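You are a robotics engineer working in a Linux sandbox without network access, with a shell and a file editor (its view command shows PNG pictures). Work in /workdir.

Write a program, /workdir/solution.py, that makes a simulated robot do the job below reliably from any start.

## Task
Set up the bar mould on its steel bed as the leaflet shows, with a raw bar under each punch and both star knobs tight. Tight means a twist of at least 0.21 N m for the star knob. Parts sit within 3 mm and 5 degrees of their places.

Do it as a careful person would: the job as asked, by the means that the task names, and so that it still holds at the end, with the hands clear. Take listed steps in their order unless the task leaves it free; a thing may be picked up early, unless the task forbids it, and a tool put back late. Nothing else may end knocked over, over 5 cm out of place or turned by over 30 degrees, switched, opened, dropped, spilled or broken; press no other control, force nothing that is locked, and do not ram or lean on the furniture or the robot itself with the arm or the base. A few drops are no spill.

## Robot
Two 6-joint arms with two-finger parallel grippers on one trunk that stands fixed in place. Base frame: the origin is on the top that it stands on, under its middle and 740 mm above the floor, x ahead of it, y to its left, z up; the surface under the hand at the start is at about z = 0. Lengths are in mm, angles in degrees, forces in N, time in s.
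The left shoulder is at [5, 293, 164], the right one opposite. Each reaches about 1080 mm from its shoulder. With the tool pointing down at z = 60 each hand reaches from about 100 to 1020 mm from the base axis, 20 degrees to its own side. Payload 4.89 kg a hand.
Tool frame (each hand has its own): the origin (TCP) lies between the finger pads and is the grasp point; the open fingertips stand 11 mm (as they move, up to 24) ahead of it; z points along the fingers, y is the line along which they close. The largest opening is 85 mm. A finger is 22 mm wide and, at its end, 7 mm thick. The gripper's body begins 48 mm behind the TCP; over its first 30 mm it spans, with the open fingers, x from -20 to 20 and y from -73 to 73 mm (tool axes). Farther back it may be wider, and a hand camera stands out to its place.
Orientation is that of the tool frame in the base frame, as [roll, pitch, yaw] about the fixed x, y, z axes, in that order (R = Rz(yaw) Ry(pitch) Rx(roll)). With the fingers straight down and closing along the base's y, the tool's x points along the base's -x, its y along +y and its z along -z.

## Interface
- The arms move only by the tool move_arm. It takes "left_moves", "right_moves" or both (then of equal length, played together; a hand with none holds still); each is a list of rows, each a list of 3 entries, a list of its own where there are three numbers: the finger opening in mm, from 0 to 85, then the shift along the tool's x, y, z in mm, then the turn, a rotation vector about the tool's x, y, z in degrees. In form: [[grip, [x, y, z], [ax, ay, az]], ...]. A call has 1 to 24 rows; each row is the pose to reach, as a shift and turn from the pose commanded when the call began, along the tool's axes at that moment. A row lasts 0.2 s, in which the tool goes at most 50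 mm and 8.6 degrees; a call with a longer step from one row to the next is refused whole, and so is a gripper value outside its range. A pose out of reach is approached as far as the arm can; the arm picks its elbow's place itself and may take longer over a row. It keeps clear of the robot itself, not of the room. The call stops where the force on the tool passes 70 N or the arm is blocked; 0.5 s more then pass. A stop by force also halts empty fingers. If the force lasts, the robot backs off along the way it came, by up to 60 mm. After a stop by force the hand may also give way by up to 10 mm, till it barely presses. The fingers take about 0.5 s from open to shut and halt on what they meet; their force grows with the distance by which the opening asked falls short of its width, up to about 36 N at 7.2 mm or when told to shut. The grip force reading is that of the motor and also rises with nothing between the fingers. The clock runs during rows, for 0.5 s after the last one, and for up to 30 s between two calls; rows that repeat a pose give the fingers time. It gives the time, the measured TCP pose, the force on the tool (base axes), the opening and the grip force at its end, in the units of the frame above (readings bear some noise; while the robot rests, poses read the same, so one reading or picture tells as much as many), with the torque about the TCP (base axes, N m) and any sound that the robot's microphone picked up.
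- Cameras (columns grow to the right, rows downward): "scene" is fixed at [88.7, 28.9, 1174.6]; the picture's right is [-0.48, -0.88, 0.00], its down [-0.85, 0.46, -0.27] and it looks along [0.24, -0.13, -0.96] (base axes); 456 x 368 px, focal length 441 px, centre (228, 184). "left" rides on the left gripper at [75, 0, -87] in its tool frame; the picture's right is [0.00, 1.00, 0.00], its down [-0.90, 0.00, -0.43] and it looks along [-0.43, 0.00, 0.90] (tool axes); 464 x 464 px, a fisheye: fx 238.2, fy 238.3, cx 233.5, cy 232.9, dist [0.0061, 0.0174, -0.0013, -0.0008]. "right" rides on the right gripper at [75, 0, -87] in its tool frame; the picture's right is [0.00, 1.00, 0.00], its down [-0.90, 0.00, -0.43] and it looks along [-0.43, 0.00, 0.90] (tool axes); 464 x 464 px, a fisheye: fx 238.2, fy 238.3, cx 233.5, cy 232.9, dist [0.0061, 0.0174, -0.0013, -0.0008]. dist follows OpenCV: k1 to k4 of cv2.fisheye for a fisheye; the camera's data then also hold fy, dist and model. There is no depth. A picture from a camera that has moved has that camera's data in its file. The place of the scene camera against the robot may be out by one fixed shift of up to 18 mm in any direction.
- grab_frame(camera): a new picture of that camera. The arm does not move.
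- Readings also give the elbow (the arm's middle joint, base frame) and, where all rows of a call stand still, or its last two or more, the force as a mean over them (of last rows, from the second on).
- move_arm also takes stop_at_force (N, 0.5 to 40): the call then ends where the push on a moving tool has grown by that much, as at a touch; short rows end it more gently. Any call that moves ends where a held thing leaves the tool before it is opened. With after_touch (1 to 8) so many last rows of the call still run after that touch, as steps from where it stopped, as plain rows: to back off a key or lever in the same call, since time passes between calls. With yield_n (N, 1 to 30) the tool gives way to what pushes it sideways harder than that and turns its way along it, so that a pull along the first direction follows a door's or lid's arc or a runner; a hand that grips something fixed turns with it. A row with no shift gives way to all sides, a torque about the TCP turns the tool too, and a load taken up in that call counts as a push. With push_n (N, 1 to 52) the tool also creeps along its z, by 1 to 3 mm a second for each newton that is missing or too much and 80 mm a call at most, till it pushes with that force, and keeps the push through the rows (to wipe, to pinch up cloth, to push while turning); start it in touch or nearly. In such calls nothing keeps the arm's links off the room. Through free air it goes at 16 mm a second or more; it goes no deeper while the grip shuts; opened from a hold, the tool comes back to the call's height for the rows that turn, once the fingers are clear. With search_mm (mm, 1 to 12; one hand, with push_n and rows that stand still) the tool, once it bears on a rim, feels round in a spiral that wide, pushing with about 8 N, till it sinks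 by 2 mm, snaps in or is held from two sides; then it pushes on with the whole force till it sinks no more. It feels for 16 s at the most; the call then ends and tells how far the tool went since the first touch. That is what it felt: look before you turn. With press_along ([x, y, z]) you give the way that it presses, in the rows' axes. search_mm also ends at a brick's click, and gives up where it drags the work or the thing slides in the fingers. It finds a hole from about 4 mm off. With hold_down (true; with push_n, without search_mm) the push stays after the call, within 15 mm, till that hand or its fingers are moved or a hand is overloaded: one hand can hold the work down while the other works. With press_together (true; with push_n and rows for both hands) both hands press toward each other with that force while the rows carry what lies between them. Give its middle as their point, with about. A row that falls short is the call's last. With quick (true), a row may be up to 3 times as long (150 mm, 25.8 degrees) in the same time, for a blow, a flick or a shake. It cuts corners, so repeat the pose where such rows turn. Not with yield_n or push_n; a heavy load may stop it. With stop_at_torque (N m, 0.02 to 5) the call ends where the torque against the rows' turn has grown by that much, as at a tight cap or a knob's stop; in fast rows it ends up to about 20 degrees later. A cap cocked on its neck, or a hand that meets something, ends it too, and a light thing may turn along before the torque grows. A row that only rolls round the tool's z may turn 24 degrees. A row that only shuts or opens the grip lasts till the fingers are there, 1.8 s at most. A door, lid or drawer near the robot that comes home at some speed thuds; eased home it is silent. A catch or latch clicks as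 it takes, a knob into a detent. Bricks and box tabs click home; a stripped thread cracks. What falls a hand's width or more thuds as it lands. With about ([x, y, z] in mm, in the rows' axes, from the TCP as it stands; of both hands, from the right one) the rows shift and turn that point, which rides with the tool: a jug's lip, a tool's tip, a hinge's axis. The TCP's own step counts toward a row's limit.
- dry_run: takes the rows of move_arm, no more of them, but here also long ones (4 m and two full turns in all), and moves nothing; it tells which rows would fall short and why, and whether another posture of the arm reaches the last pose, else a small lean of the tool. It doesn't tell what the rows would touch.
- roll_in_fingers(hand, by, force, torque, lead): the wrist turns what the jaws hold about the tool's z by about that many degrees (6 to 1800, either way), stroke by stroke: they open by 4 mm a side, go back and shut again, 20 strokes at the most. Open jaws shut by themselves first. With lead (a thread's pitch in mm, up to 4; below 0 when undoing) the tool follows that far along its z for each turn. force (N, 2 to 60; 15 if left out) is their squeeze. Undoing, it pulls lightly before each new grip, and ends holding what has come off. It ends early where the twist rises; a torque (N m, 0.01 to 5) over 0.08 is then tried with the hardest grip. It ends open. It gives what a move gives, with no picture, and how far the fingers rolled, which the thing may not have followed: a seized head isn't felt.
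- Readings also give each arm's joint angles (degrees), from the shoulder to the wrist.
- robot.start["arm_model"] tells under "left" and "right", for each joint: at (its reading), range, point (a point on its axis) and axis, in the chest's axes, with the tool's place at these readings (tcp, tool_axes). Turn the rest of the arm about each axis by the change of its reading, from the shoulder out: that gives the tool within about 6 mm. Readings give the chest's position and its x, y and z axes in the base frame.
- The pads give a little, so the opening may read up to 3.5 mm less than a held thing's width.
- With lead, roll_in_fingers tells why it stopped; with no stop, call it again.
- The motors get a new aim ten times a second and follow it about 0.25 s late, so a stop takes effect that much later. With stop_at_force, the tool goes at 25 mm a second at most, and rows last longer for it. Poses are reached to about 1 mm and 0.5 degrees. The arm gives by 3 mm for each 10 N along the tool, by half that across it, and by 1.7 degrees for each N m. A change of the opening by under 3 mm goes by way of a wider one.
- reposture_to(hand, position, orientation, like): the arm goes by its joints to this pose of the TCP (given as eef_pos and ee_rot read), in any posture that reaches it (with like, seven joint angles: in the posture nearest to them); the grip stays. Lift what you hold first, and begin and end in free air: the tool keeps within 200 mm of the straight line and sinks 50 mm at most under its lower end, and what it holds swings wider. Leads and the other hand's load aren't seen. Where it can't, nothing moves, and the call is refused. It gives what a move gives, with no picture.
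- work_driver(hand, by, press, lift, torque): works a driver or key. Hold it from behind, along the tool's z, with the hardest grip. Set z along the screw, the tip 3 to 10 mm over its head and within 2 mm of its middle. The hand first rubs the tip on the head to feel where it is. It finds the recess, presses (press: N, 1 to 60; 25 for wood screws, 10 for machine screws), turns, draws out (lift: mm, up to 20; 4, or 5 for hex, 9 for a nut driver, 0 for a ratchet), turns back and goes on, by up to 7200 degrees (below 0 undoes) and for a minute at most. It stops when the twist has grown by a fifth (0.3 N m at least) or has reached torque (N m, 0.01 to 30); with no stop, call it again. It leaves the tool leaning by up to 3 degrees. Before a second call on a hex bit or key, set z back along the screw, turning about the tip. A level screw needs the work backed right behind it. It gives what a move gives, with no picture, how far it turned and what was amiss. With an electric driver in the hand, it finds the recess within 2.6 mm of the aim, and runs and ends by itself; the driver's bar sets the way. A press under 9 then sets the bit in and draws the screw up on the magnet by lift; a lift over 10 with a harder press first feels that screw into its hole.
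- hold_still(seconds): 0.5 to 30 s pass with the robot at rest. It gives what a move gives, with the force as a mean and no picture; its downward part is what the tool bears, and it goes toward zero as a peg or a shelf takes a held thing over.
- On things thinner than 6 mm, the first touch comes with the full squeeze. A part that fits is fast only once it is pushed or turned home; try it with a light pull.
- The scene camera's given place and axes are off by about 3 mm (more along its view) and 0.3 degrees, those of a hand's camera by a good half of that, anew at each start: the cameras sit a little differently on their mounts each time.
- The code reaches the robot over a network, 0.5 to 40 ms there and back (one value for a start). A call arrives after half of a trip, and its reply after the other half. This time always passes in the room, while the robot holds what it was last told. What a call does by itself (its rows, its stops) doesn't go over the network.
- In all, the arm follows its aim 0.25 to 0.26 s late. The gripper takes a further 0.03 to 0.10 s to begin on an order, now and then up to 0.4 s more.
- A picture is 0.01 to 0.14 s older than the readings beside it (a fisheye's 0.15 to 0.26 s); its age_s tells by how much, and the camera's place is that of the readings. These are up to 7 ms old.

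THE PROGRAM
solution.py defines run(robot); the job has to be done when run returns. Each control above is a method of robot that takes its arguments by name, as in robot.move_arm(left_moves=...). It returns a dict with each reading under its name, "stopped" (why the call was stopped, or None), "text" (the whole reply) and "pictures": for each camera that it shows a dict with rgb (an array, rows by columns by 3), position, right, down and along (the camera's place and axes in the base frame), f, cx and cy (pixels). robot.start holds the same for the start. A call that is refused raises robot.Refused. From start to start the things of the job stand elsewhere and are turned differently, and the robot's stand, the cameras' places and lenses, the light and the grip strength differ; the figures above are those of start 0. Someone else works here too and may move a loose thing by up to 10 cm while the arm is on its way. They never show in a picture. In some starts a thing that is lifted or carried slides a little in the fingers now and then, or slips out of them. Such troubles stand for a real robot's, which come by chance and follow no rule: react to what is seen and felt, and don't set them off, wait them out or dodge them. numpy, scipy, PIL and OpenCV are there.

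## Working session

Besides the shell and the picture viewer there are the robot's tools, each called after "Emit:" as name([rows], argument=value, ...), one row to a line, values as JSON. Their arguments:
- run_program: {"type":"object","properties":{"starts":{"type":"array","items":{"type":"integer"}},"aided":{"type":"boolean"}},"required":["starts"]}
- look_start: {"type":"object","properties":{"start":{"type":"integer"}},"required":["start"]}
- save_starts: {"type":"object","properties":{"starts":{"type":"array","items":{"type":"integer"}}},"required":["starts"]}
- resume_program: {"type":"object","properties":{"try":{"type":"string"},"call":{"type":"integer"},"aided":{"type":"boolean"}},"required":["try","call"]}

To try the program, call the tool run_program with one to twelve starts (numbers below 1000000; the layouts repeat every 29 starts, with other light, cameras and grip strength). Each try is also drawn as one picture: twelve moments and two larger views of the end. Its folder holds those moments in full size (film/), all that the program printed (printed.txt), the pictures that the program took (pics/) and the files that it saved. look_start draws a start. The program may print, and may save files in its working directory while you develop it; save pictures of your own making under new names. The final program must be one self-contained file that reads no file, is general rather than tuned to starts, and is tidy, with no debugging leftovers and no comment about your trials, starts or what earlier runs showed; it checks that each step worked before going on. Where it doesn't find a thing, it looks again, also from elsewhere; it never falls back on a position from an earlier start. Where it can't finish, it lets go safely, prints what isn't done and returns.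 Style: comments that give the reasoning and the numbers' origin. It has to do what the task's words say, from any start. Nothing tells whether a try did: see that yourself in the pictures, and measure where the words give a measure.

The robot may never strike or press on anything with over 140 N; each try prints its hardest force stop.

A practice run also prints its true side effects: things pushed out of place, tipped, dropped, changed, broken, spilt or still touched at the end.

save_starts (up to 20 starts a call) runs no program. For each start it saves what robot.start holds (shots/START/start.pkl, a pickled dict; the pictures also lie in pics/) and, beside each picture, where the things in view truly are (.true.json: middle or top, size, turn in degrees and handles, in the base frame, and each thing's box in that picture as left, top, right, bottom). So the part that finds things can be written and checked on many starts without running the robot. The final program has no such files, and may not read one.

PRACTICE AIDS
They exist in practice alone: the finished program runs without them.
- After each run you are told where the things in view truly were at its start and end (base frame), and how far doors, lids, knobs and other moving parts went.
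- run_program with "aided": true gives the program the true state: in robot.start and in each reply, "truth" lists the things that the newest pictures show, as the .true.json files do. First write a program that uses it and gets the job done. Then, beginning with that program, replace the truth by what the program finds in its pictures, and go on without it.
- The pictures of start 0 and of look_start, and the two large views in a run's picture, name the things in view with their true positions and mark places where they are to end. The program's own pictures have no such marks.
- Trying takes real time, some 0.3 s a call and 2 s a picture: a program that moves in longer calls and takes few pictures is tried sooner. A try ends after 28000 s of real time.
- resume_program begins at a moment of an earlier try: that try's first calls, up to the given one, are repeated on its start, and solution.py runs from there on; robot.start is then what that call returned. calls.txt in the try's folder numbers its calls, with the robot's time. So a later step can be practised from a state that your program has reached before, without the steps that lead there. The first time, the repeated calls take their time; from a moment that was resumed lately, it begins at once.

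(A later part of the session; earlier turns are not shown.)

```bash
cd /workdir && cat src/a_model.py
```

```text
"""Set up the four-bar mould on its steel bed, in the order of the leaflet.

The leaflet's steps: two end blocks on the bed's pins, slots inward; three
dividers and two side walls in the slots; a raw bar in each channel; a punch on
each bar; the clamp bar over the studs; both star knobs screwed tight.

Everything is found with the hand cameras, whose mounts are first calibrated on
the bed. Each part is looked at just before it is gripped, in the fingers just
before it is fitted, and in its seat afterwards. Units: mm, degrees, N, N m.
"""
from copy import copy
from dataclasses import dataclass, replace
from functools import cache, cached_property
from itertools import islice, product
from math import dist

import cv2
import numpy as np
from scipy.ndimage import gaussian_filter1d
from scipy.optimize import least_squares
from scipy.signal import find_peaks
from scipy.spatial import KDTree
from scipy.spatial.distance import cdist
from scipy.spatial.transform import Rotation

UP = np.array([0.0, 0.0, 1.0])


# ------------------------------------------------------------------ the kit

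@dataclass(frozen=True)
class Kind:
    """A sort of thing. Its own x runs along its length, its z upward."""
    name: str
    length: float
    width: float
    height: float
    colour: str
    bite: float = 0.0    # how far the fingertips reach below its top
    count: int = 1


# Sizes are those of the kit. A bite leaves the fingertips 2 mm or more over
# whatever is beside the part: the table, the rack or the mould's plates.
BED = Kind("steel bed", 230, 180, 14, "dark")
RACK = Kind("rack", 190, 110, 20, "walnut")
BLOCK = Kind("end block", 128, 24, 30, "blue", bite=20, count=2)
DIVIDER = Kind("brass divider", 180, 4, 30, "brass", bite=14, count=3)
WALL = Kind("side wall", 180, 8, 30, "steel", bite=14, count=2)
RAW = Kind("raw bar", 162, 17, 12, "paste", bite=7.5, count=4)
PUNCH = Kind("punch", 165, 18, 32, "wood", bite=11, count=4)
CLAMP = Kind("clamp bar", 186, 28, 14, "red", bite=11)
KNOB = Kind("star knob", 33, 33, 22, "dark", bite=14, count=2)
PLATES = (DIVIDER, WALL)
LONG_PARTS = (BLOCK, *PLATES, RAW, PUNCH, CLAMP)
PARTS = (*LONG_PARTS, KNOB)
# The shape that a long part shows when it has fallen on its side.
FALLEN = {kind: replace(kind, width=kind.height, height=kind.width, bite=min(kind.width - 0.8, 11))
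          for kind in LONG_PARTS}
TOPPLED = FALLEN | {fallen: kind for kind, fallen in FALLEN.items()}

PIN_X, PIN_Y, PIN_TOP = 99.5, 34.0, 30.0    # the bed's pins, from its middle
STUD_Y, STUD_TOP, PITCH = 76.0, 82.0, 1.25  # its two M8 studs
HOLE_BACK = 4.0                             # a block's holes, behind its middle
DIVIDER_SLOTS = (0.0, -23.0, 23.0)          # channels are 19 wide
WALL_SLOTS = (-48.0, 48.0)
CHANNELS = (-11.5, 11.5, -34.5, 34.5)
RACK_FLOOR = 8.0                            # plates stand this high in the rack
LOBE_AT, LOBE_RADIUS = 10.0, 7.0            # the five round lobes of a knob

# The leaflet is an A3 sheet that leans back on a stand.
SHEET_WIDTH, SHEET_LENGTH, SHEET_LEAN = 424.0, 305.0, 58.0
TABLE_WIDTH = 1200.0


def wrap(angle, period=360.0):
    return (angle + period / 2) % period - period / 2


def turn_z(angle):
    return Rotation.from_euler("z", angle, degrees=True).as_matrix()


def turn_by(vector):
    return Rotation.from_rotvec(vector, degrees=True).as_matrix()


def spread(low, high, step):
    """Even samples from low to high, both included, at most step apart."""
    return np.linspace(low, high, int(np.ceil(abs(high - low) / step)) + 1)


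def lattice(xs, ys, zs):
    return np.array(list(product(xs, ys, zs)), float)


@cache
def top_face(kind):
    points = lattice(spread(-kind.length / 2, kind.length / 2, 6), spread(-kind.width / 2, kind.width / 2, 6), [0])
    if kind is KNOB:
        points *= np.minimum(1, (LOBE_AT + LOBE_RADIUS) / (np.linalg.norm(points, axis=1, keepdims=True) + 1e-6))
    return points


@dataclass(frozen=True, eq=False)
class Frame:
    """A place and three axes (columns), as seen from an outer frame."""
    origin: np.ndarray
    axes: np.ndarray

    def outer(self, points):
        return np.asarray(points) @ self.axes.T + self.origin

    def inner(self, points):
        return (np.asarray(points) - self.origin) @ self.axes

    def __matmul__(self, other):
        return Frame(self.outer(other.origin), self.axes @ other.axes)

    def inverse(self):
        return Frame(-self.origin @ self.axes, self.axes.T)

    def nudged(self, change):
        """Shifted along and turned about its own axes by six numbers."""
        return self @ Frame(np.asarray(change[:3], float), turn_by(change[3:]))

    def raised(self, height):
        return Frame(self.origin + height * UP, self.axes)

    @property
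    def yaw(self):
        return np.degrees(np.arctan2(self.axes[1, 0], self.axes[0, 0]))


def level(x, y, z, yaw=0.0):
    return Frame(np.array([x, y, z], float), turn_z(yaw))


def pose_frame(pose):
    """The frame of a pose: place, roll, pitch and yaw."""
    return Frame(np.array(pose[:3], float), Rotation.from_euler("xyz", pose[3:], degrees=True).as_matrix())


@dataclass(eq=False)
class Thing:
    """A thing in the room; its frame lies in the middle of its top face."""
    kind: Kind
    frame: Frame
    score: float = 1.0
    astray: bool = False       # it has fallen onto something else
    ends: np.ndarray = None    # of a held part: how they showed when it was gripped


def alike(one, other):
    """Whether two sightings show a part lying the same way, within a survey's scatter."""
    turn = one.frame.axes.T @ other.frame.axes
    return (one.kind is other.kind and dist(one.frame.origin, other.frame.origin) < 5
            and turn[2, 2] > 0.99 and (one.kind is KNOB or abs(turn[0, 0]) > 0.997))


# ---------------------------------------------------------------- the robot

OPEN = 85.0
SIDE = {"left": 1, "right": -1}
# The arms' measures, from robot.start["arm_model"].
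HUB = np.array([60.0, 420.0, 164.0])
UPPER_ARM, FOREARM, WRIST_ASIDE, WRIST_AHEAD, WRIST_TO_TCP = 425.0, 392.0, 134.0, 100.0, 242.0


def fingertip(opening):
    """How far the fingertips stand ahead of the TCP: 11 open, 24 nearly shut.

    Each finger swings on a link of 57.5 mm."""
    return np.sqrt(57.5 ** 2 - (opening / 2 - 5.5) ** 2) - 33.0


def as_spheres(*rods):
    """Rods (start, end, radius) as rows of spheres (x, y, z, radius)."""
    return np.vstack([np.linspace([*start, radius], [*end, radius], 2 + int(1.5 * dist(start, end) / radius))
                      for start, end, radius in rods])


MAST = as_spheres(([0, 0, 15], [0, 0, 60], 52), ([45, 0, 100], [-90, 0, 100], 32), ([0, 0, 110], [-165, 0, 770], 22))


def sphere_gap(these, those):
    return (cdist(these[:, :3], those[:, :3]) - these[:, 3:] - those[:, 3]).min()


class Posture:
    """Where an arm's links are for a given tool frame, with its elbow up."""

    def __init__(self, side, tool):
        self.tool, self.hub, self.wrist = tool, HUB * [1, side, 1], tool.outer([0, 0, -WRIST_TO_TCP])
        x, y, _ = self.wrist - self.hub
        swing = np.arctan2(-side * y, x) - np.arcsin(min(WRIST_ASIDE / np.hypot(x, y), 1))
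        ahead = np.array([np.cos(swing), -side * np.sin(swing), 0])
        self.aside = -np.array([np.sin(swing), side * np.cos(swing), 0])
        axis = side * np.cross(self.aside, tool.axes[:, 2])
        self.bend = self.wrist - WRIST_AHEAD * axis / np.linalg.norm(axis)
        self.cuff = self.bend - WRIST_ASIDE * self.aside
        way, span = self.cuff - self.hub, dist(self.cuff, self.hub)
        lean = np.arctan2(way @ ahead, way[2]) - np.arccos(
            min((UPPER_ARM ** 2 + span ** 2 - FOREARM ** 2) / (2 * UPPER_ARM * span), 1))
        self.elbow = self.hub + UPPER_ARM * (np.sin(lean) * ahead + np.cos(lean) * UP)
        self.neutral = 180 - side * np.degrees(swing)    # the heading with the last joint in mid range
        self.twist = wrap(tool.yaw - self.neutral)
        # How far it is from being folded up, stretched out or at the wrist's stop.
        self.leeway = min(span - 125, UPPER_ARM + FOREARM - span, 3 * (172 - abs(self.twist)))

    @cached_property
    def upper(self):
        """Spheres round the arm's foot, shoulder and upper arm."""
        foot, shoulder, elbow = self.hub * [1, 1, 0], self.hub + 138 * self.aside, self.elbow + 138 * self.aside
        return as_spheres((foot, foot + 10 * UP, 76), (foot + 40 * UP, self.hub + 20 * UP, 62),
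                          (self.hub, shoulder + 20 * self.aside, 66), (shoulder, elbow, 54))

    @cached_property
    def middle(self):
        """Spheres round the elbow and the forearm."""
        return as_spheres((self.elbow, self.elbow + 155 * self.aside, 60), (self.elbow, self.cuff, 40))

    @cached_property
    def lower(self):
        """Spheres round the wrist, the gripper and its camera."""
        cap, palm, camera, *knuckles = self.tool.outer(
            [[0, 0, -260], [0, 0, -20], [75, 0, -100], [0, -45, -65], [0, 45, -65]])
        return as_spheres((self.cuff - 10 * self.aside, self.bend, 48), (self.bend, self.wrist, 52),
                          (cap, self.tool.outer([0, 0, -90]), 46), (palm, camera, 26), (*knuckles, 30))

    @cached_property
    def spheres(self):
        return np.vstack([self.upper, self.middle, self.lower])
```

```bash
cd /workdir && cat src/c_motion.py
```

```text
# ------------------------------------------------------------ the workplace

MARGIN = 15.0     # kept free round an arm and its load on their way
LOOSE_TOP = 40.0  # no loose part stands higher


def gripper_boxes(opening):
    """The hand as boxes in the tool frame: (x from, to, |y| from, to, z from, to)."""
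    gap, tip = opening / 2, fingertip(opening)
    return np.array([
        (-11, 11, -99, gap + 7, tip - 6, tip),               # fingertips
        (-11, 11, -99, gap + 13, tip - 40, tip - 6),         # fingers
        (-14, 14, -99, gap + 36, tip - 58, tip - 40),        # knuckles
        (-20, 20, -99, gap + 16, tip - 58, tip - 38),        # inner links
        (-20, 20, -99, min(gap + 55, 75), -100, tip - 58),   # outer links
        (-42, 42, -99, 42, -200, -70),                       # body
        (40, 100, -99, 20, -130, -72)])                      # camera


def part_box(kind):
    return np.array([(-kind.length / 2, kind.length / 2, -99, kind.width / 2, -kind.height, 0)])


def box_gap(points, boxes):
    """The least distance (up to 30) of any point from any box; below 0 inside one."""
    points = np.column_stack([points[:, 0], abs(points[:, 1]), points[:, 2]])
    low, high = boxes[:, ::2], boxes[:, 1::2]
    points = points[((points > low.min(axis=0) - 30) & (points < high.max(axis=0) + 30)).all(axis=1)]
    beyond = np.maximum(low - points[:, None], points[:, None] - high)
    return (np.linalg.norm(np.maximum(beyond, 0), axis=2) + np.minimum(beyond.max(axis=2), 0)).min(initial=30)


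@dataclass(eq=False)
class Seat:
    """A part's place in the mould: its frame, seen from the bed's."""
    kind: Kind
    frame: Frame
    travel: float        # how far it sinks after it meets pins, slots or studs
    drop: float = 0.0    # the last of that way, where the fingers can't follow
    filled: bool = False
    guided: bool = False    # the fingers brought the part all the way down
    checked: bool = False


def mould_seats():
    """The seats in the leaflet's order. Plates go in from the middle outward,
    so that the fingers have a neighbour on one side only."""
    plate, bar = WALL.height, RAW.height
    punch = bar + PUNCH.height
    clamp = punch + CLAMP.height
    pin, stud = PIN_TOP - BED.height, STUD_TOP - BED.height
    return ([Seat(BLOCK, level(s * (PIN_X - HOLE_BACK), 0, BLOCK.height, s * 90), pin) for s in (1, -1)]
            + [Seat(DIVIDER, level(0, y, plate), plate) for y in DIVIDER_SLOTS]
            + [Seat(WALL, level(0, y, plate), plate) for y in WALL_SLOTS]
            + [Seat(RAW, level(0, y, bar), plate, plate - bar + RAW.bite + 1) for y in CHANNELS]
            + [Seat(PUNCH, level(0, y, punch), plate - bar, PUNCH.bite + 1.5) for y in CHANNELS]
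            + [Seat(CLAMP, level(0, 0, clamp, 90), stud - punch)]
            + [Seat(KNOB, level(0, s * STUD_Y, clamp + KNOB.height), stud - clamp) for s in (1, -1)])


STUD_POINTS = np.vstack([
    lattice((-4, 4), (-STUD_Y - 4, 4 - STUD_Y, STUD_Y - 4, STUD_Y + 4), spread(0, STUD_TOP - BED.height, 5)),
    lattice((-PIN_X, PIN_X), (-PIN_Y - 3, 3 - PIN_Y, PIN_Y - 3, PIN_Y + 3), [PIN_TOP - BED.height])])
MAST_POINTS = np.vstack([lattice(spread(0, 66, 11), (-25, -8, 8, 25), (90, 113)),    # its bracket and its foot
                         *(lattice([50], [0], spread(0, 90, 15)) @ turn_z(angle) for angle in range(0, 360, 15))])
SHEET_POINTS = lattice(spread(-SHEET_WIDTH / 2 - 6, SHEET_WIDTH / 2 + 6, 12), spread(0, SHEET_LENGTH + 6, 12), [4])


class Room:
    """What is known of the table and the things on it."""

    def __init__(self):
        self.sheet = self.bed = None
        self.corner = np.array([490, 500])    # until it is seen: what surely is bare of walls and leaflet
        self.things = []     # the rack and the parts that are not fitted yet
        self.seats = mould_seats()

    @property
    def area(self):
        """The table's top: x from, to, y from, to."""
        far, left = self.corner
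        return -60, far, (left - TABLE_WIDTH if self.sheet else -left), left

    def within_edges(self, points):
        x, y = points[..., 0], points[..., 1]
        near, far, right, left = self.area
        return (x > near) & (x < far - 15) & (y > right + 15) & (y < left - 15)

    def on_table(self, points):
        """Whether points lie over the table, and not under or behind the leaflet."""
        if self.sheet is None:
            return self.within_edges(points)
        across, up, _ = np.moveaxis(self.sheet.inner(points * [1, 1, 0]), -1, 0)
        return self.within_edges(points) & ((up < -4) | (abs(across) > SHEET_WIDTH / 2 + 8))

    def over_bed(self, thing):
        return (abs(self.bed.inner(thing.frame.origin)[:2]) < (BED.length / 2, BED.width / 2)).all()

    def empty_seats(self, kind):
        return [seat for seat in self.seats if seat.kind is kind and not seat.filled]

    def loose(self, kind):
        return [thing for thing in self.things if thing.kind.name == kind.name]

    def fitted(self, *kinds):
        return [Thing(seat.kind, self.bed @ seat.frame) for seat in self.seats if seat.filled and seat.kind in kinds]

    def rests(self, kind, frame):
        """A part's frame at each height that it can rest at there, the table's first."""
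        floors = [0.0]
        for base in [Thing(BED, self.bed), *(thing for thing in self.things if thing.kind is RACK)]:
            if (abs(base.frame.inner(frame.origin)[:2]) < (base.kind.length / 2 + 2, base.kind.width / 2 + 2)).all():
                floors.append(RACK_FLOOR if base.kind is RACK and kind in PLATES else base.kind.height)
        return [level(*frame.origin[:2], floor + kind.height, frame.yaw) for floor in floors]

    def obstacles(self, but=None):
        """Points on everything that a hand coming from above could meet."""
        things = [thing for thing in self.things if thing is not but] + [Thing(BED, self.bed)] + self.fitted(*PARTS)
        return np.vstack([*(thing.frame.outer(top_face(thing.kind)) for thing in things),
                          self.bed.outer(STUD_POINTS), self.sheet.outer(SHEET_POINTS), MAST_POINTS])

    def arm_gap(self, posture):
        """How far an arm stays from the walls behind and left of the table, the
        leaflet, the mast and its own foot. The robot guards the last two itself,
        so their allowances only foretell what dry_run will accept."""
        if posture.leeway < 0:
            return posture.leeway
        spheres = np.vstack([posture.middle, posture.lower])
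        walls = (self.corner - spheres[:, :2] - spheres[:, 3:]).min()
        links = spheres[spheres[:, 3] > 35]    # the gripper has its own, finer model
        leaflet = (cdist(links[:, :3], self.sheet.outer(SHEET_POINTS[::2])) - links[:, 3:]).min()
        return min(posture.leeway, walls, leaflet + 5, sphere_gap(links, MAST) + 25,
                   sphere_gap(posture.lower, posture.upper) - 15)


# ------------------------------------------------------------------- moving

class Setback(Exception):
    """A step did not work; it may be tried again after a fresh look."""


FINGERS_DOWN = Frame(np.zeros(3), np.diag([1.0, -1.0, -1.0]))


def downward(x, y, z, heading, pitch=0.0, roll=0.0):
    """A pose (place, roll, pitch, yaw) with the fingers down. The heading is
    that of the tool's x, the side on which its camera stands."""
    return np.array([x, y, z, 180.0 + roll, pitch, heading])


def at_least(pose, z):
    return np.r_[pose[:2], max(z, pose[2]), pose[3:]]


def shifted(pose, shift):
    return np.r_[pose[:3] + shift, pose[3:]]


def leg_length(start, end):
    """A way's length; a degree counts as the 2 mm that it swings a held bar's end."""
    return max(dist(start[:3], end[:3]), 2 * np.abs(end[3:] - start[3:]).max())


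class Hand:
    """One arm. Rows count from the commanded pose, which is kept in aim."""

    def __init__(self, name, robot, readings, room):
        self.name, self.side, self.other = name, SIDE[name], None
        self.robot, self.readings, self.room = robot, readings, room
        self.aim = downward(0, 0, 0, 180)
        self.aim, self.aim_samples, self.grip = self.pose, 1, OPEN
        self.load = None    # the Thing in the fingers, its frame seen from the tool
        self.camera = Camera(robot.grab_frame(camera=name)["pictures"][name], self.tool)
        # It waits high on its own side; or over the middle, which swings its
        # shoulder back, so that the other hand can work at this arm's foot.
        self.parks = [downward(430, 300 * self.side, 520, 180), downward(150, 10 * self.side, 650, 180)]

    def reading(self, key):
        return np.array(self.readings[f"{self.name}_{key}"], float)

    @property
    def pose(self):
        angles = self.aim[3:] + wrap(self.reading("ee_rot") - self.aim[3:])
        return np.r_[self.reading("eef_pos"), angles]

    @property
    def tool(self):
        return pose_frame(self.pose)

    @property
    def width(self):
        return min(float(self.reading("width")), OPEN)

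    @property
    def posture(self):
        return Posture(self.side, self.tool)

    def posture_at(self, pose):
        return Posture(self.side, pose_frame(pose))

    @property
    def holds(self):
        """Whether the opening is that of the load; the pads give up to 3.5 mm."""
        width = self.load.kind.width
        return max(width - 3.5, width / 2) < self.width < width + 2.5

    def pose_of(self, tool):
        """A tool frame as a pose, with the heading that the wrist can reach."""
        roll, pitch, _ = Rotation.from_matrix(tool.axes).as_euler("xyz", degrees=True)
        posture = Posture(self.side, tool)
        return np.r_[tool.origin, roll % 360, pitch, posture.neutral + posture.twist]

    def look(self):
        rgb = self.robot.grab_frame(camera=self.name)["pictures"][self.name]["rgb"]
        robot = np.vstack([MAST, self.posture.upper, self.other.posture.spheres])
        return View(rgb, self.camera, self.tool, self.width, robot, self.room, self.load)

    # ---- rows

    def rows(self, poses):
        start, rows, turn = pose_frame(self.aim).inverse(), [], np.zeros(3)
        for pose in poses:
            step = start @ pose_frame(pose)
            short = Rotation.from_matrix(step.axes).as_rotvec(degrees=True)
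            long = short * (1 - 360 / max(np.linalg.norm(short), 1e-6))    # past half a turn
            turn = min(short, long, key=lambda way: np.linalg.norm(way - turn))
            rows.append([float(self.grip), step.origin.tolist(), turn.tolist()])
        return {self.name + "_moves": rows}

    def can_follow(self, poses):
        halves = [half for pair in zip([self.aim, *poses], poses) for half in (np.mean(pair, axis=0), pair[1])]
        return "would fall short" not in self.robot.dry_run(**self.rows(halves))["text"]

    def note(self, reply, aim=None):
        """Take in a reply. Without an aim the call chose its own end."""
        self.readings.update(reply)
        if aim is not None:
            self.aim = np.array(aim, float)
        if aim is None or reply["stopped"] or np.abs(self.pose - self.aim).max() > 12:
            self.aim, self.aim_samples = self.pose, 0
        return reply

    def play(self, poses, **options):
        """One call of move_arm; gives the reason if it was stopped."""
        reply = self.robot.move_arm(**self.rows(poses), **options)
        self.note(reply, None if "push_n" in options else poses[-1])
        if self.load and not self.holds:
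            raise Setback(f"the {self.load.kind.name} slipped out of the fingers")
        return reply["stopped"]

    def go(self, *waypoints, pace=30.0):
        """Through free air, easing in and out; pace is the mean step of a row."""
        for goal in waypoints:
            legs, missed = 2, False
            while legs > 1:
                way = goal - self.aim
                count = int(max(np.linalg.norm(way[:3]) / pace, np.abs(way[3:]).sum() / 5.5)) + 1
                legs = -(-count // 22)
                shares = np.linspace(0, 1, -(-count // legs) + 1)[1:]
                poses = [self.aim + way / legs * s * s * (3 - 2 * s) for s in shares]
                stop = self.play(poses + poses[-1:])
                miss = self.pose - poses[-1]
                if stop and not self.load and "left the tool" in stop:
                    legs = 2    # late news of a loss that is known: go on
                elif stop or np.abs(miss).max() > 4:
                    self.aim, self.aim_samples = self.pose, 1
                    if stop or missed or np.linalg.norm(self.reading("force")) > 10:
                        raise Setback(f"the {self.name} arm was held up ({stop or 'short of its goal'})")
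                    legs, missed = 2, True    # the arm had given way to a push, which shifted its aim
                else:    # the arm ends about 0.4 mm off at random: the mean of many ends is its aim
                    self.aim_samples += 1
                    self.aim = self.aim + miss / min(self.aim_samples, 10)

    def line_up(self, goal):
        """Go to a pose and take out a sideways miss; the arm ignores less than 0.5 mm."""
        self.go(goal, pace=8)
        for _ in range(3):
            miss = self.pose - goal
            if np.hypot(*miss[:2]) < 0.6 and abs(miss[5]) < 0.3:
                break
            self.go(self.aim - 0.8 * miss * [1, 1, 0, 0, 0, 1])

    def feel(self, shift, force, step=3.0):
        """Creep by a shift; tells whether a touch of that force stopped it."""
        count = int(min(np.linalg.norm(shift) / step + 1, 24))
        return bool(self.play(np.linspace(self.aim, shifted(self.aim, shift), count + 1)[1:], stop_at_force=force))

    def screw(self, angle, torque, step, press=0.0):
        """One stroke clockwise about the tool's z, following the thread, at step
        degrees a row; gives how far it got before the twist rose to that torque."""
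        start, turns = self.aim, spread(0, angle, step)[1:].tolist()
        rows = [[self.grip, [0, 0, press + PITCH * max(turn, 0) / 360], [0, 0, turn]] for turn in turns]
        self.aim = start - [0, 0, 0, 0, 0, angle / 2]    # the reading's heading is taken within half a turn of this
        self.note(self.robot.move_arm(**{self.name + "_moves": rows}, stop_at_torque=torque))
        if not self.readings["stopped"]:
            self.aim = start - [0, 0, rows[-1][1][2], 0, 0, angle]
        log("  screw", angle, start[5] - self.aim[5], self.pose - start, self.reading("force"), self.reading("moment"), self.width)
        return start[5] - self.aim[5]

    def rise(self, height):
        self.go(shifted(self.aim, height * UP), pace=15)

        if opening != self.grip:
            self.grip = opening
            self.play([self.aim] * 3)

    def let_go(self):
        """Open just enough, for there are neighbours close by."""
        opening, self.load = self.load.kind.width + 6, None
        self.set_grip(opening)

    # ---- finding a way

    def gap(self, pose, obstacles, other):
        """The room left round the arm, its hand and its load in a pose."""
        tool = pose_frame(pose)
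        posture = Posture(self.side, tool)
        gap = min(self.room.arm_gap(posture), sphere_gap(posture.spheres, other.spheres),
                  box_gap(tool.inner(obstacles), gripper_boxes(self.width)))
        if self.load:
            held, box = tool @ self.load.frame, part_box(self.load.kind)
            spine = as_spheres((*held.outer(lattice(box[0, :2], [0], [box[0, 4] / 2])), 15))
            gap = min(gap, box_gap(held.inner(obstacles), box),
                      sphere_gap(spine, np.vstack([posture.upper, other.spheres])) + 10)
        return gap

    def route(self, goal, then=(), margin=MARGIN):
        """The shortest of some simple ways to a pose that keeps clear of everything."""
        start, obstacles, other = self.aim, self.room.obstacles(), self.other.posture
        at_start, at_goal = (self.gap(pose, obstacles, other) for pose in (start, goal))
        if at_goal < 1:
            return None
        needed, top = min(margin, at_start - 2, 0.8 * at_goal), max(start[2], goal[2])
        ways = [[goal]] + [[at_least(start, z), at_least(goal, z), goal] for z in (top, top + 25, top + 60)]
        for x, y, z in product((220, 330, 440), range(-400, 401, 100), (115, 160, 340)):
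            for headings in ([(start[5] + goal[5]) / 2], [start[5], goal[5]]):
                stops = [downward(x, y, z, heading) for heading in headings]
                ways += [[*stops, goal], [at_least(start, z), *stops, at_least(goal, z), goal]]
        ways = [[b for a, b in zip([start, *way], way) if leg_length(a, b) > 0.1] or [goal] for way in ways]
        refusals = 0
        for way in sorted(ways, key=lambda way: sum(map(leg_length, [start, *way], way)) + 100 * len(way)):
            poses = np.vstack([np.linspace(a, b, int(leg_length(a, b) / 12) + 2) for a, b in zip([start, *way], way)])
            scattered = (pose for first in (4, 0, 2, 6, 1, 3, 5, 7) for pose in poses[first::8])    # fails sooner
            if all(self.gap(pose, obstacles, other) > needed for pose in scattered):
                if self.can_follow([*way, *then]):
                    return way
                refusals += 1
                if refusals == 3 or (then and self.can_follow(way)):
                    break
        return None

    def travel(self, goal):
        if leg_length(self.aim, goal) > 3:
            way = self.route(goal) or self.route(goal, margin=MARGIN / 3)
            if way is None:
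                log("   no way", self.aim, goal, [self.gap(p, self.room.obstacles(), self.other.posture) for p in (self.aim, goal)])
                raise Setback(f"there is no free way for the {self.name} arm")
            self.go(*way)

    def park_clear_of(self, *poses):
        """Where the other arm can wait while this one is in those poses, if anywhere."""
        for park in self.other.parks:
            parked = self.other.posture_at(park).spheres
            if all(sphere_gap(self.posture_at(pose).spheres, parked) > MARGIN for pose in poses):
                return park
        return None

    def make_room(self, *poses):
        """Park the other arm clear of this one in those poses; tells whether it could."""
        other, park = self.other, self.park_clear_of(*poses)
        if park is not None and leg_length(other.aim, park) > 10:
            if other.route(park) is None:
                self.travel(self.parks[0])
            other.travel(park)
        return park is not None
```

```bash
cd /workdir && cat sv.py final.py build.sh dev.py mkdrop.py && OMP_NUM_THREADS=1 timeout 100 python3 sv.py 2 043_start19:200,201,202,203; grep -v '^stock\|^  stray' runs/043_start19/log.txt | cut -c1-200 | head -n 90
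```

```text
from off import *
import sys,vt
ims=[]
for a in sys.argv[2:]:
    run,ns=a.split(':'); room,V=loadrun(run); ims+=[cv2.imread(V[int(n)].file) for n in ns.split(',')]
vt.mont(ims,int(sys.argv[1]),s=.8)
import glob,re,ast
s=''.join(open(f).read() for f in sorted(glob.glob('src/[a-e]_*.py')))
s=''.join(l for l in s.splitlines(True) if not re.match(r'\s*log\(',l))
t=ast.parse(s); open('solution.py','w').write(s)
assert not re.search(r'(?<![.\w])log\(',s)
print(len(s.splitlines()),'lines; long:',[(i+1,len(l)) for i,l in enumerate(s.splitlines()) if len(l)>120])
names=set(re.findall(r'def (\w+)|^class (\w+)',s,re.M)); names={a or b for a,b in names}|set(re.findall(r'\b[A-Z][A-Z_]{2,}\b',s))|{a.asname or a.name for n in ast.walk(t) if isinstance(n,(ast.Import,ast.ImportFrom)) for a in n.names}
print('unused:',[n for n in names if len(re.findall(r'\b'+n+r'\b',s))<2])
#!/bin/bash
# ./build.sh [dev]  -> solution.py
cd /workdir; cat src/[a-e]_*.py > solution.py; cp solution.py sol.py
[ -n "$1" ] && cat "$@" >> solution.py
python3 -m py_compile solution.py


# ---- development hooks
import pickle, time
np.set_printoptions(precision=2, suppress=True, linewidth=250)
def log(*a):
    open('log.txt', 'a').write(' '.join(f'{x:.2f}' if isinstance(x, (float, np.floating)) else str(x) for x in a) + '\n')
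_std = ('clock', 'left_', 'right_', 'chest', 'left joints', 'right joints')
def sound(hand):
    return (hand.readings['stopped'] or '')[:90]
_look = Hand.look
_n = [0]
def _l(self):
    v = _look(self)
    pickle.dump(dict(n=_n[0], h=self.name, pose=self.pose, width=self.width, spheres=v.spheres, mount=(v.camera.mount.origin, v.camera.mount.axes),
                     sheet=self.room.sheet and self.room.sheet.origin, bed=self.room.bed and (*self.room.bed.origin, self.room.bed.yaw)), open('views.pkl', 'ab'))
    open('log.txt', 'a').write(f'<{_n[0]}>')
    v.n = _n[0]; _n[0] += 1
    return v
Hand.look = _l
def _cf(self, poses):
    halves = [half for pair in zip([self.aim, *poses], poses) for half in (np.mean(pair, axis=0), pair[1])]
    t = self.robot.dry_run(**self.rows(halves))["text"]
    if "would fall short" in t: log("   dry", self.name, self.aim, [p.round().tolist() for p in poses], t[:500])
    return "would fall short" not in t
Hand.can_follow = _cf
_note = Hand.note
def _nt(self, reply, aim=None):
    extra = [l for l in reply['text'].split('\n') if not l.startswith(_std + ('stops so far', 'stopped in row'))]
    if extra: log("   !!", reply['clock'], extra)
    F = max(np.linalg.norm(reply[n + '_force']) for n in SIDE); s = reply['stopped'] or ''
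    if F > 28 or '70' in s or 'block' in s: log("   !! HARD", reply['clock'], self.name, round(F), s[:160], reply[self.name + '_eef_pos'])
    elif s: log("   stop", s[:160], round(F))
    return _note(self, reply, aim)
Hand.note = _nt
T0 = time.time()

_ep = end_places
def end_places(view, kind, frame):
    r = _ep(view, kind, frame)
    pickle.dump(dict(n=view.n, kind=kind.name, width=kind.width, frame=(frame.origin, frame.axes), r=r), open('ends.pkl', 'ab'))
    return r
_play = Hand.play
def _pl(self, poses, **o):
    t, z = self.readings["clock"], self.pose[2]
    try:
        return _play(self, poses, **o)
    except Setback:
        log("   SLIP", round(z), '->', self.pose[:3].round(), round(self.readings["clock"] - t, 1), (self.readings["stopped"] or "")[:18])
        raise
Hand.play = _pl
"""python3 mkdrop.py start:seat,seat,..  -> drop.py (development hook: lets go of parts on the way)"""
import sys,pickle,random
plan={}
for a in sys.argv[2:]:
    s,seats=a.split(':'); st=pickle.load(open(f'shots/{s}/start.pkl','rb')); r=random.Random(a+sys.argv[1])
    plan[(round(st['left_eef_pos'][0]),round(st['left_eef_pos'][1]),round(st['right_eef_pos'][0]),round(st['right_eef_pos'][1]))]={
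        int(k.split('@')[0]):(int(k.split('@')[1]) if '@' in k else round(r.uniform(25,75) if r.random()<.3 else r.uniform(90,330))) for k in seats.split(',')}
open('drop.py','w').write(f'''
PLAN={plan!r}
_fill=Job.fill
def _fl(self,seat):
    st=self.robot.start; key=min(PLAN,key=lambda k:dist(k,[*st['left_eef_pos'][:2],*st['right_eef_pos'][:2]])); plan=PLAN[key]
    if dist(key,[*st['left_eef_pos'][:2],*st['right_eef_pos'][:2]])>2.5: return _fill(self,seat)
    i=self.room.seats.index(seat)
    if self.hands[0].readings['clock']>2700 or (not plan and seat.kind is not getattr(self,'lastkind',None)):
        log('SEAT QUIT',self.hands[0].readings['clock']); raise Quit()
    self.lastkind=seat.kind
    if i in plan: Hand.togo=[plan[i],lambda:plan.pop(i)]
    _fill(self,seat)
Job.fill=_fl
Hand.togo=None
class Quit(Exception): pass
_pl2=Hand.play
def _p3(self,poses,**o):
    if Hand.togo and self.load and not o:
        d=np.cumsum([dist(a[:3],b[:3]) for a,b in zip([self.aim,*poses],poses)])
        if d[-1]>=Hand.togo[0]:
            k=max(int(np.argmax(d>=Hand.togo[0])),0); poses=list(poses[:k+2]); poses+=[poses[-1]]*2
            rows=self.rows(poses); self.grip=self.load.kind.width+8
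            for r in rows[self.name+'_moves'][k:]: r[0]=self.grip
            log('   SLIP forced',poses[k][:3].round()); Hand.togo[1](); Hand.togo=None
            self.note(self.robot.move_arm(**rows),poses[-1])
            raise Setback('forced drop')
        Hand.togo[0]-=d[-1]
    return _pl2(self,poses,**o)
Hand.play=_p3
_run=run
def run(robot):
    try: _run(robot)
    except Quit: pass
''')
print(plan)
<0><1><2><3><4><5><6><7><8><9><10><11><12><13><14><15>bed [444.64  -3.27  14.  ] 90.50 [0.87 0.85 0.92 0.9  0.85 0.91 0.9  0.85] sheet [570.  -8.   0.] -90.00 [765 594]
SEAT end block 74.10 67 14
<16>  sight end block [222.18 256.13  30.  ] 121.51 [1.   1.   1.   0.95] 0.97 0.54
  sight end block [223.35 256.06  24.  ] 118.44 [1.   0.31 0.8  0.21] 0.97 0.10
  grip left [15.   -0.    4.13] [230.02 243.34  34.13 180.    -0.   121.51] 36 91.20
  closed 24.00 37.7 [-1.12  0.26  0.07  0.1   0.1   0.19]
<17>  held [0.6 0.8] 24.00
   stop stopped in row 8 (left hand): the held thing left the tool; the commanded pose is now the measured one 0
   SLIP 34 -> [230. 244. 108.] 2.30 stopped in row 8 (
SETBACK the end block slipped out of the fingers
<18><19><20><21><22><23><24><25>stock rack [(422, 238, 20, 4, 0.52)]
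<26><27><28><29>  locate 24 [219.72 257.75  28.37] [  0.     0.33 119.59] 0.91
     fit 24 [219.67 257.65  29.25] [  0.     0.04 119.76] 0.68
  locate 30 [215.5  255.4   26.48] [  0.     0.9  119.38] 0.78
     fit 30 [219.6  257.76  22.12] [  0.    -0.03 119.78] 0.55
  FOUND 24 [220. 258.  29.] False
SEAT end block 157.10 133 32
<30>  sight end block [ 85.52 133.68  30.  ] 92.30 [1.   1.   1.   0.93] 0.97 0.57
  sight end block [ 88.42 134.07  24.  ] 92.32 [1.   1.   0.95 0.  ] 0.97 0.40
  grip left [60.   -0.    4.13] [ 87.93  73.73  34.13 180.    -0.    92.3 ] 32 169.50
  closed 24.10 38.5 [-1.53  0.27 -0.03  0.    0.    0.2 ]
<31>  held [0.2 nan] 24.10
<32>  bed [0.29 0.11 0.  ] 0.01 [1. 1. 1. 1.]
<33>  slide [-0.2  nan] 24.10 False
  lined [ 0.32  0.05 20.92  0.02  0.1  -0.01]
   stop stopped in row 10 (left hand): the force on the tool changed by as much as was asked; the commanded pose now lies on the row's line, as far along as the tool go 2
  insert 0.22 True
<34>  bed [-0.35 -0.47  0.  ] 0.00 [1.   0.97 1.   0.99]
  shows 0.97
SEAT end block 198.50 164 33
<35>  sight end block [219.77 257.44  30.  ] 119.70 [1.   1.   1.   0.95] 0.97 0.56
  sight end block [222.11 259.21  24.  ] 119.66 [1.   1.   0.95 0.  ] 0.97 0.38
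  grip left [60.   -0.    4.13] [249.49 205.32  34.13 180.    -0.   119.7 ] 36 205.30
  closed 24.00 37.8 [ 0.01  1.08  0.27 -0.1   0.2  -0.2 ]
<36>  held [1.6 nan] 24.00
<37>  bed [-0.28 -0.14 -0.  ] -0.03 [1. 1. 1. 1.]
<38>  slide [ 1. nan] 24.00 False
  lined [ 0.31 -0.09 20.08  0.08  0.1  -0.1 ]
   stop stopped in row 10 (left hand): the force on the tool changed by as much as was asked; the commanded pose now lies on the row's line, as far along as the tool go 2
  insert 0.48 True
<39>  bed [ 0.21  0.35 -0.  ] -0.04 [1.   0.99 1.   0.97]
  shows 0.97
SEAT brass divider 230.90 187 34
<40>  sight brass divider [382.88 235.07  30.  ] 93.77 [1. 1. 0. 1.] 0.98 0.88
  sight brass divider [383.07 233.47  38.  ] 93.79 [1.   1.   0.95 1.  ] 0.98 0.89
  sight brass divider [394.92 240.89   4.  ] 93.72 [0. 1. 0. 0.] 0.00 0.44
  sight brass divider [395.67 237.    24.  ] 93.74 [0. 1. 0. 0.] 0.00 0.44
  grip left [-15.     0.    10.39] [384.06 218.51  48.39 180.     0.    93.79] 16 237.70
  closed 4.10 34.3 [ 0.74 -1.01  0.71 -0.1  -0.    0.11]
<41>  held [ 0.2 -3.4] 4.10
<42>  bed [-0.09  0.25  0.  ] -0.01 [1.   1.   1.   0.99]
<43>  slide [-0.2  3.2] 4.10 False
  lined [-0.42 -0.28 35.1  -0.2  -0.02 -0.37]
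   stop stopped in row 15 (left hand): the force on the tool changed by as much as was asked; the commanded pose now lies on the row's line, as far along as the tool go 2
  insert 0.10 True
<44>  bed [-0.16  0.26 -0.  ] -0.07 [1.   1.   1.   0.99]
  shows 0.98
SEAT brass divider 267.00 216 37
<45>  sight brass divider [344.75 232.32  30.  ] 93.84 [1. 1. 0. 1.] 0.98 0.70
  sight brass divider [345.06 230.85  38.  ] 93.87 [1. 1. 1. 1.] 0.98 0.76
  sight brass divider [347.15 236.7    4.  ] 103.29 [0.   0.18 0.   0.06] 0.28 0.06
  sight brass divider [344.48 233.36  24.  ] 93.89 [1.   0.72 0.   0.  ] 0.98 0.28
  grip left [-15.     0.    10.39] [346.07 215.88  48.39 180.    -0.    93.87] 16 272.20
  closed 3.90 34.5 [ 0.73 -0.38  0.71 -0.1  -0.1   0.03]
<46>  held [-0.4 -0.8] 3.90
<47>  bed [ 0.14 -0.24  0.  ] 0.01 [1.   1.   1.   0.97]
<48>  slide [-0.2  0. ] 3.90 False
  lined [ 0.4   0.43 35.4  -0.   -0.12  0.26]
  insert -0.00 False
<49>  bed [-0.14  0.3  -0.  ] -0.01 [1.   0.99 1.   0.99]
  shows 0.98
SEAT brass divider 297.20 240 39
<50>  sight brass divider [420.8  237.14  30.  ] 93.74 [1. 1. 0. 1.] 0.98 0.74
  sight brass divider [421.16 235.78  38.  ] 93.77 [1. 1. 1. 1.] 0.98 0.69
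  sight brass divider [432.61 242.23   4.  ] 93.64 [0. 1. 0. 0.] 0.00 0.44
  sight brass divider [434.54 223.76  24.  ] 93.81 [0.   1.   0.35 0.  ] 0.00 0.46
  grip left [-15.     0.    10.39] [422.14 220.81  48.39 180.     0.    93.77] 16 301.70
  closed 4.10 34.3 [-0.14  0.39 -0.19 -0.1  -0.   -0.07]
<51>  held [0.4 0.8] 4.10
   stop stopped in row 8 (left hand): the held thing left the tool; the commanded pose is now the measured one 1
   SLIP 48 -> [423. 221. 117.] 2.00 stopped in row 8 (
SETBACK the brass divider slipped out of the fingers
<52><53><54><55><56><57><58><59>stock rack [(420, 236, 20, 2, 0.62)]
<60><61><62><63>  locate 4 [421.72 235.67  34.37] [ 0.    0.07 93.74] 0.93
     fit 4 [420.52 235.75  38.19] [ 0.    0.06 93.76] 0.71
  locate 30 [421.1  234.16  29.73] [ 0.    0.03 93.68] 0.57
     fit 30 [410.98 234.74  28.53] [-0.   -0.43 93.93] 0.42
  FOUND 4 [421. 236.  38.] False
SEAT brass divider 363.10 296 55
<64>  sight brass divider [420.95 234.29  30.  ] 93.65 [0.   1.   1.   0.98] 0.78 0.74
```

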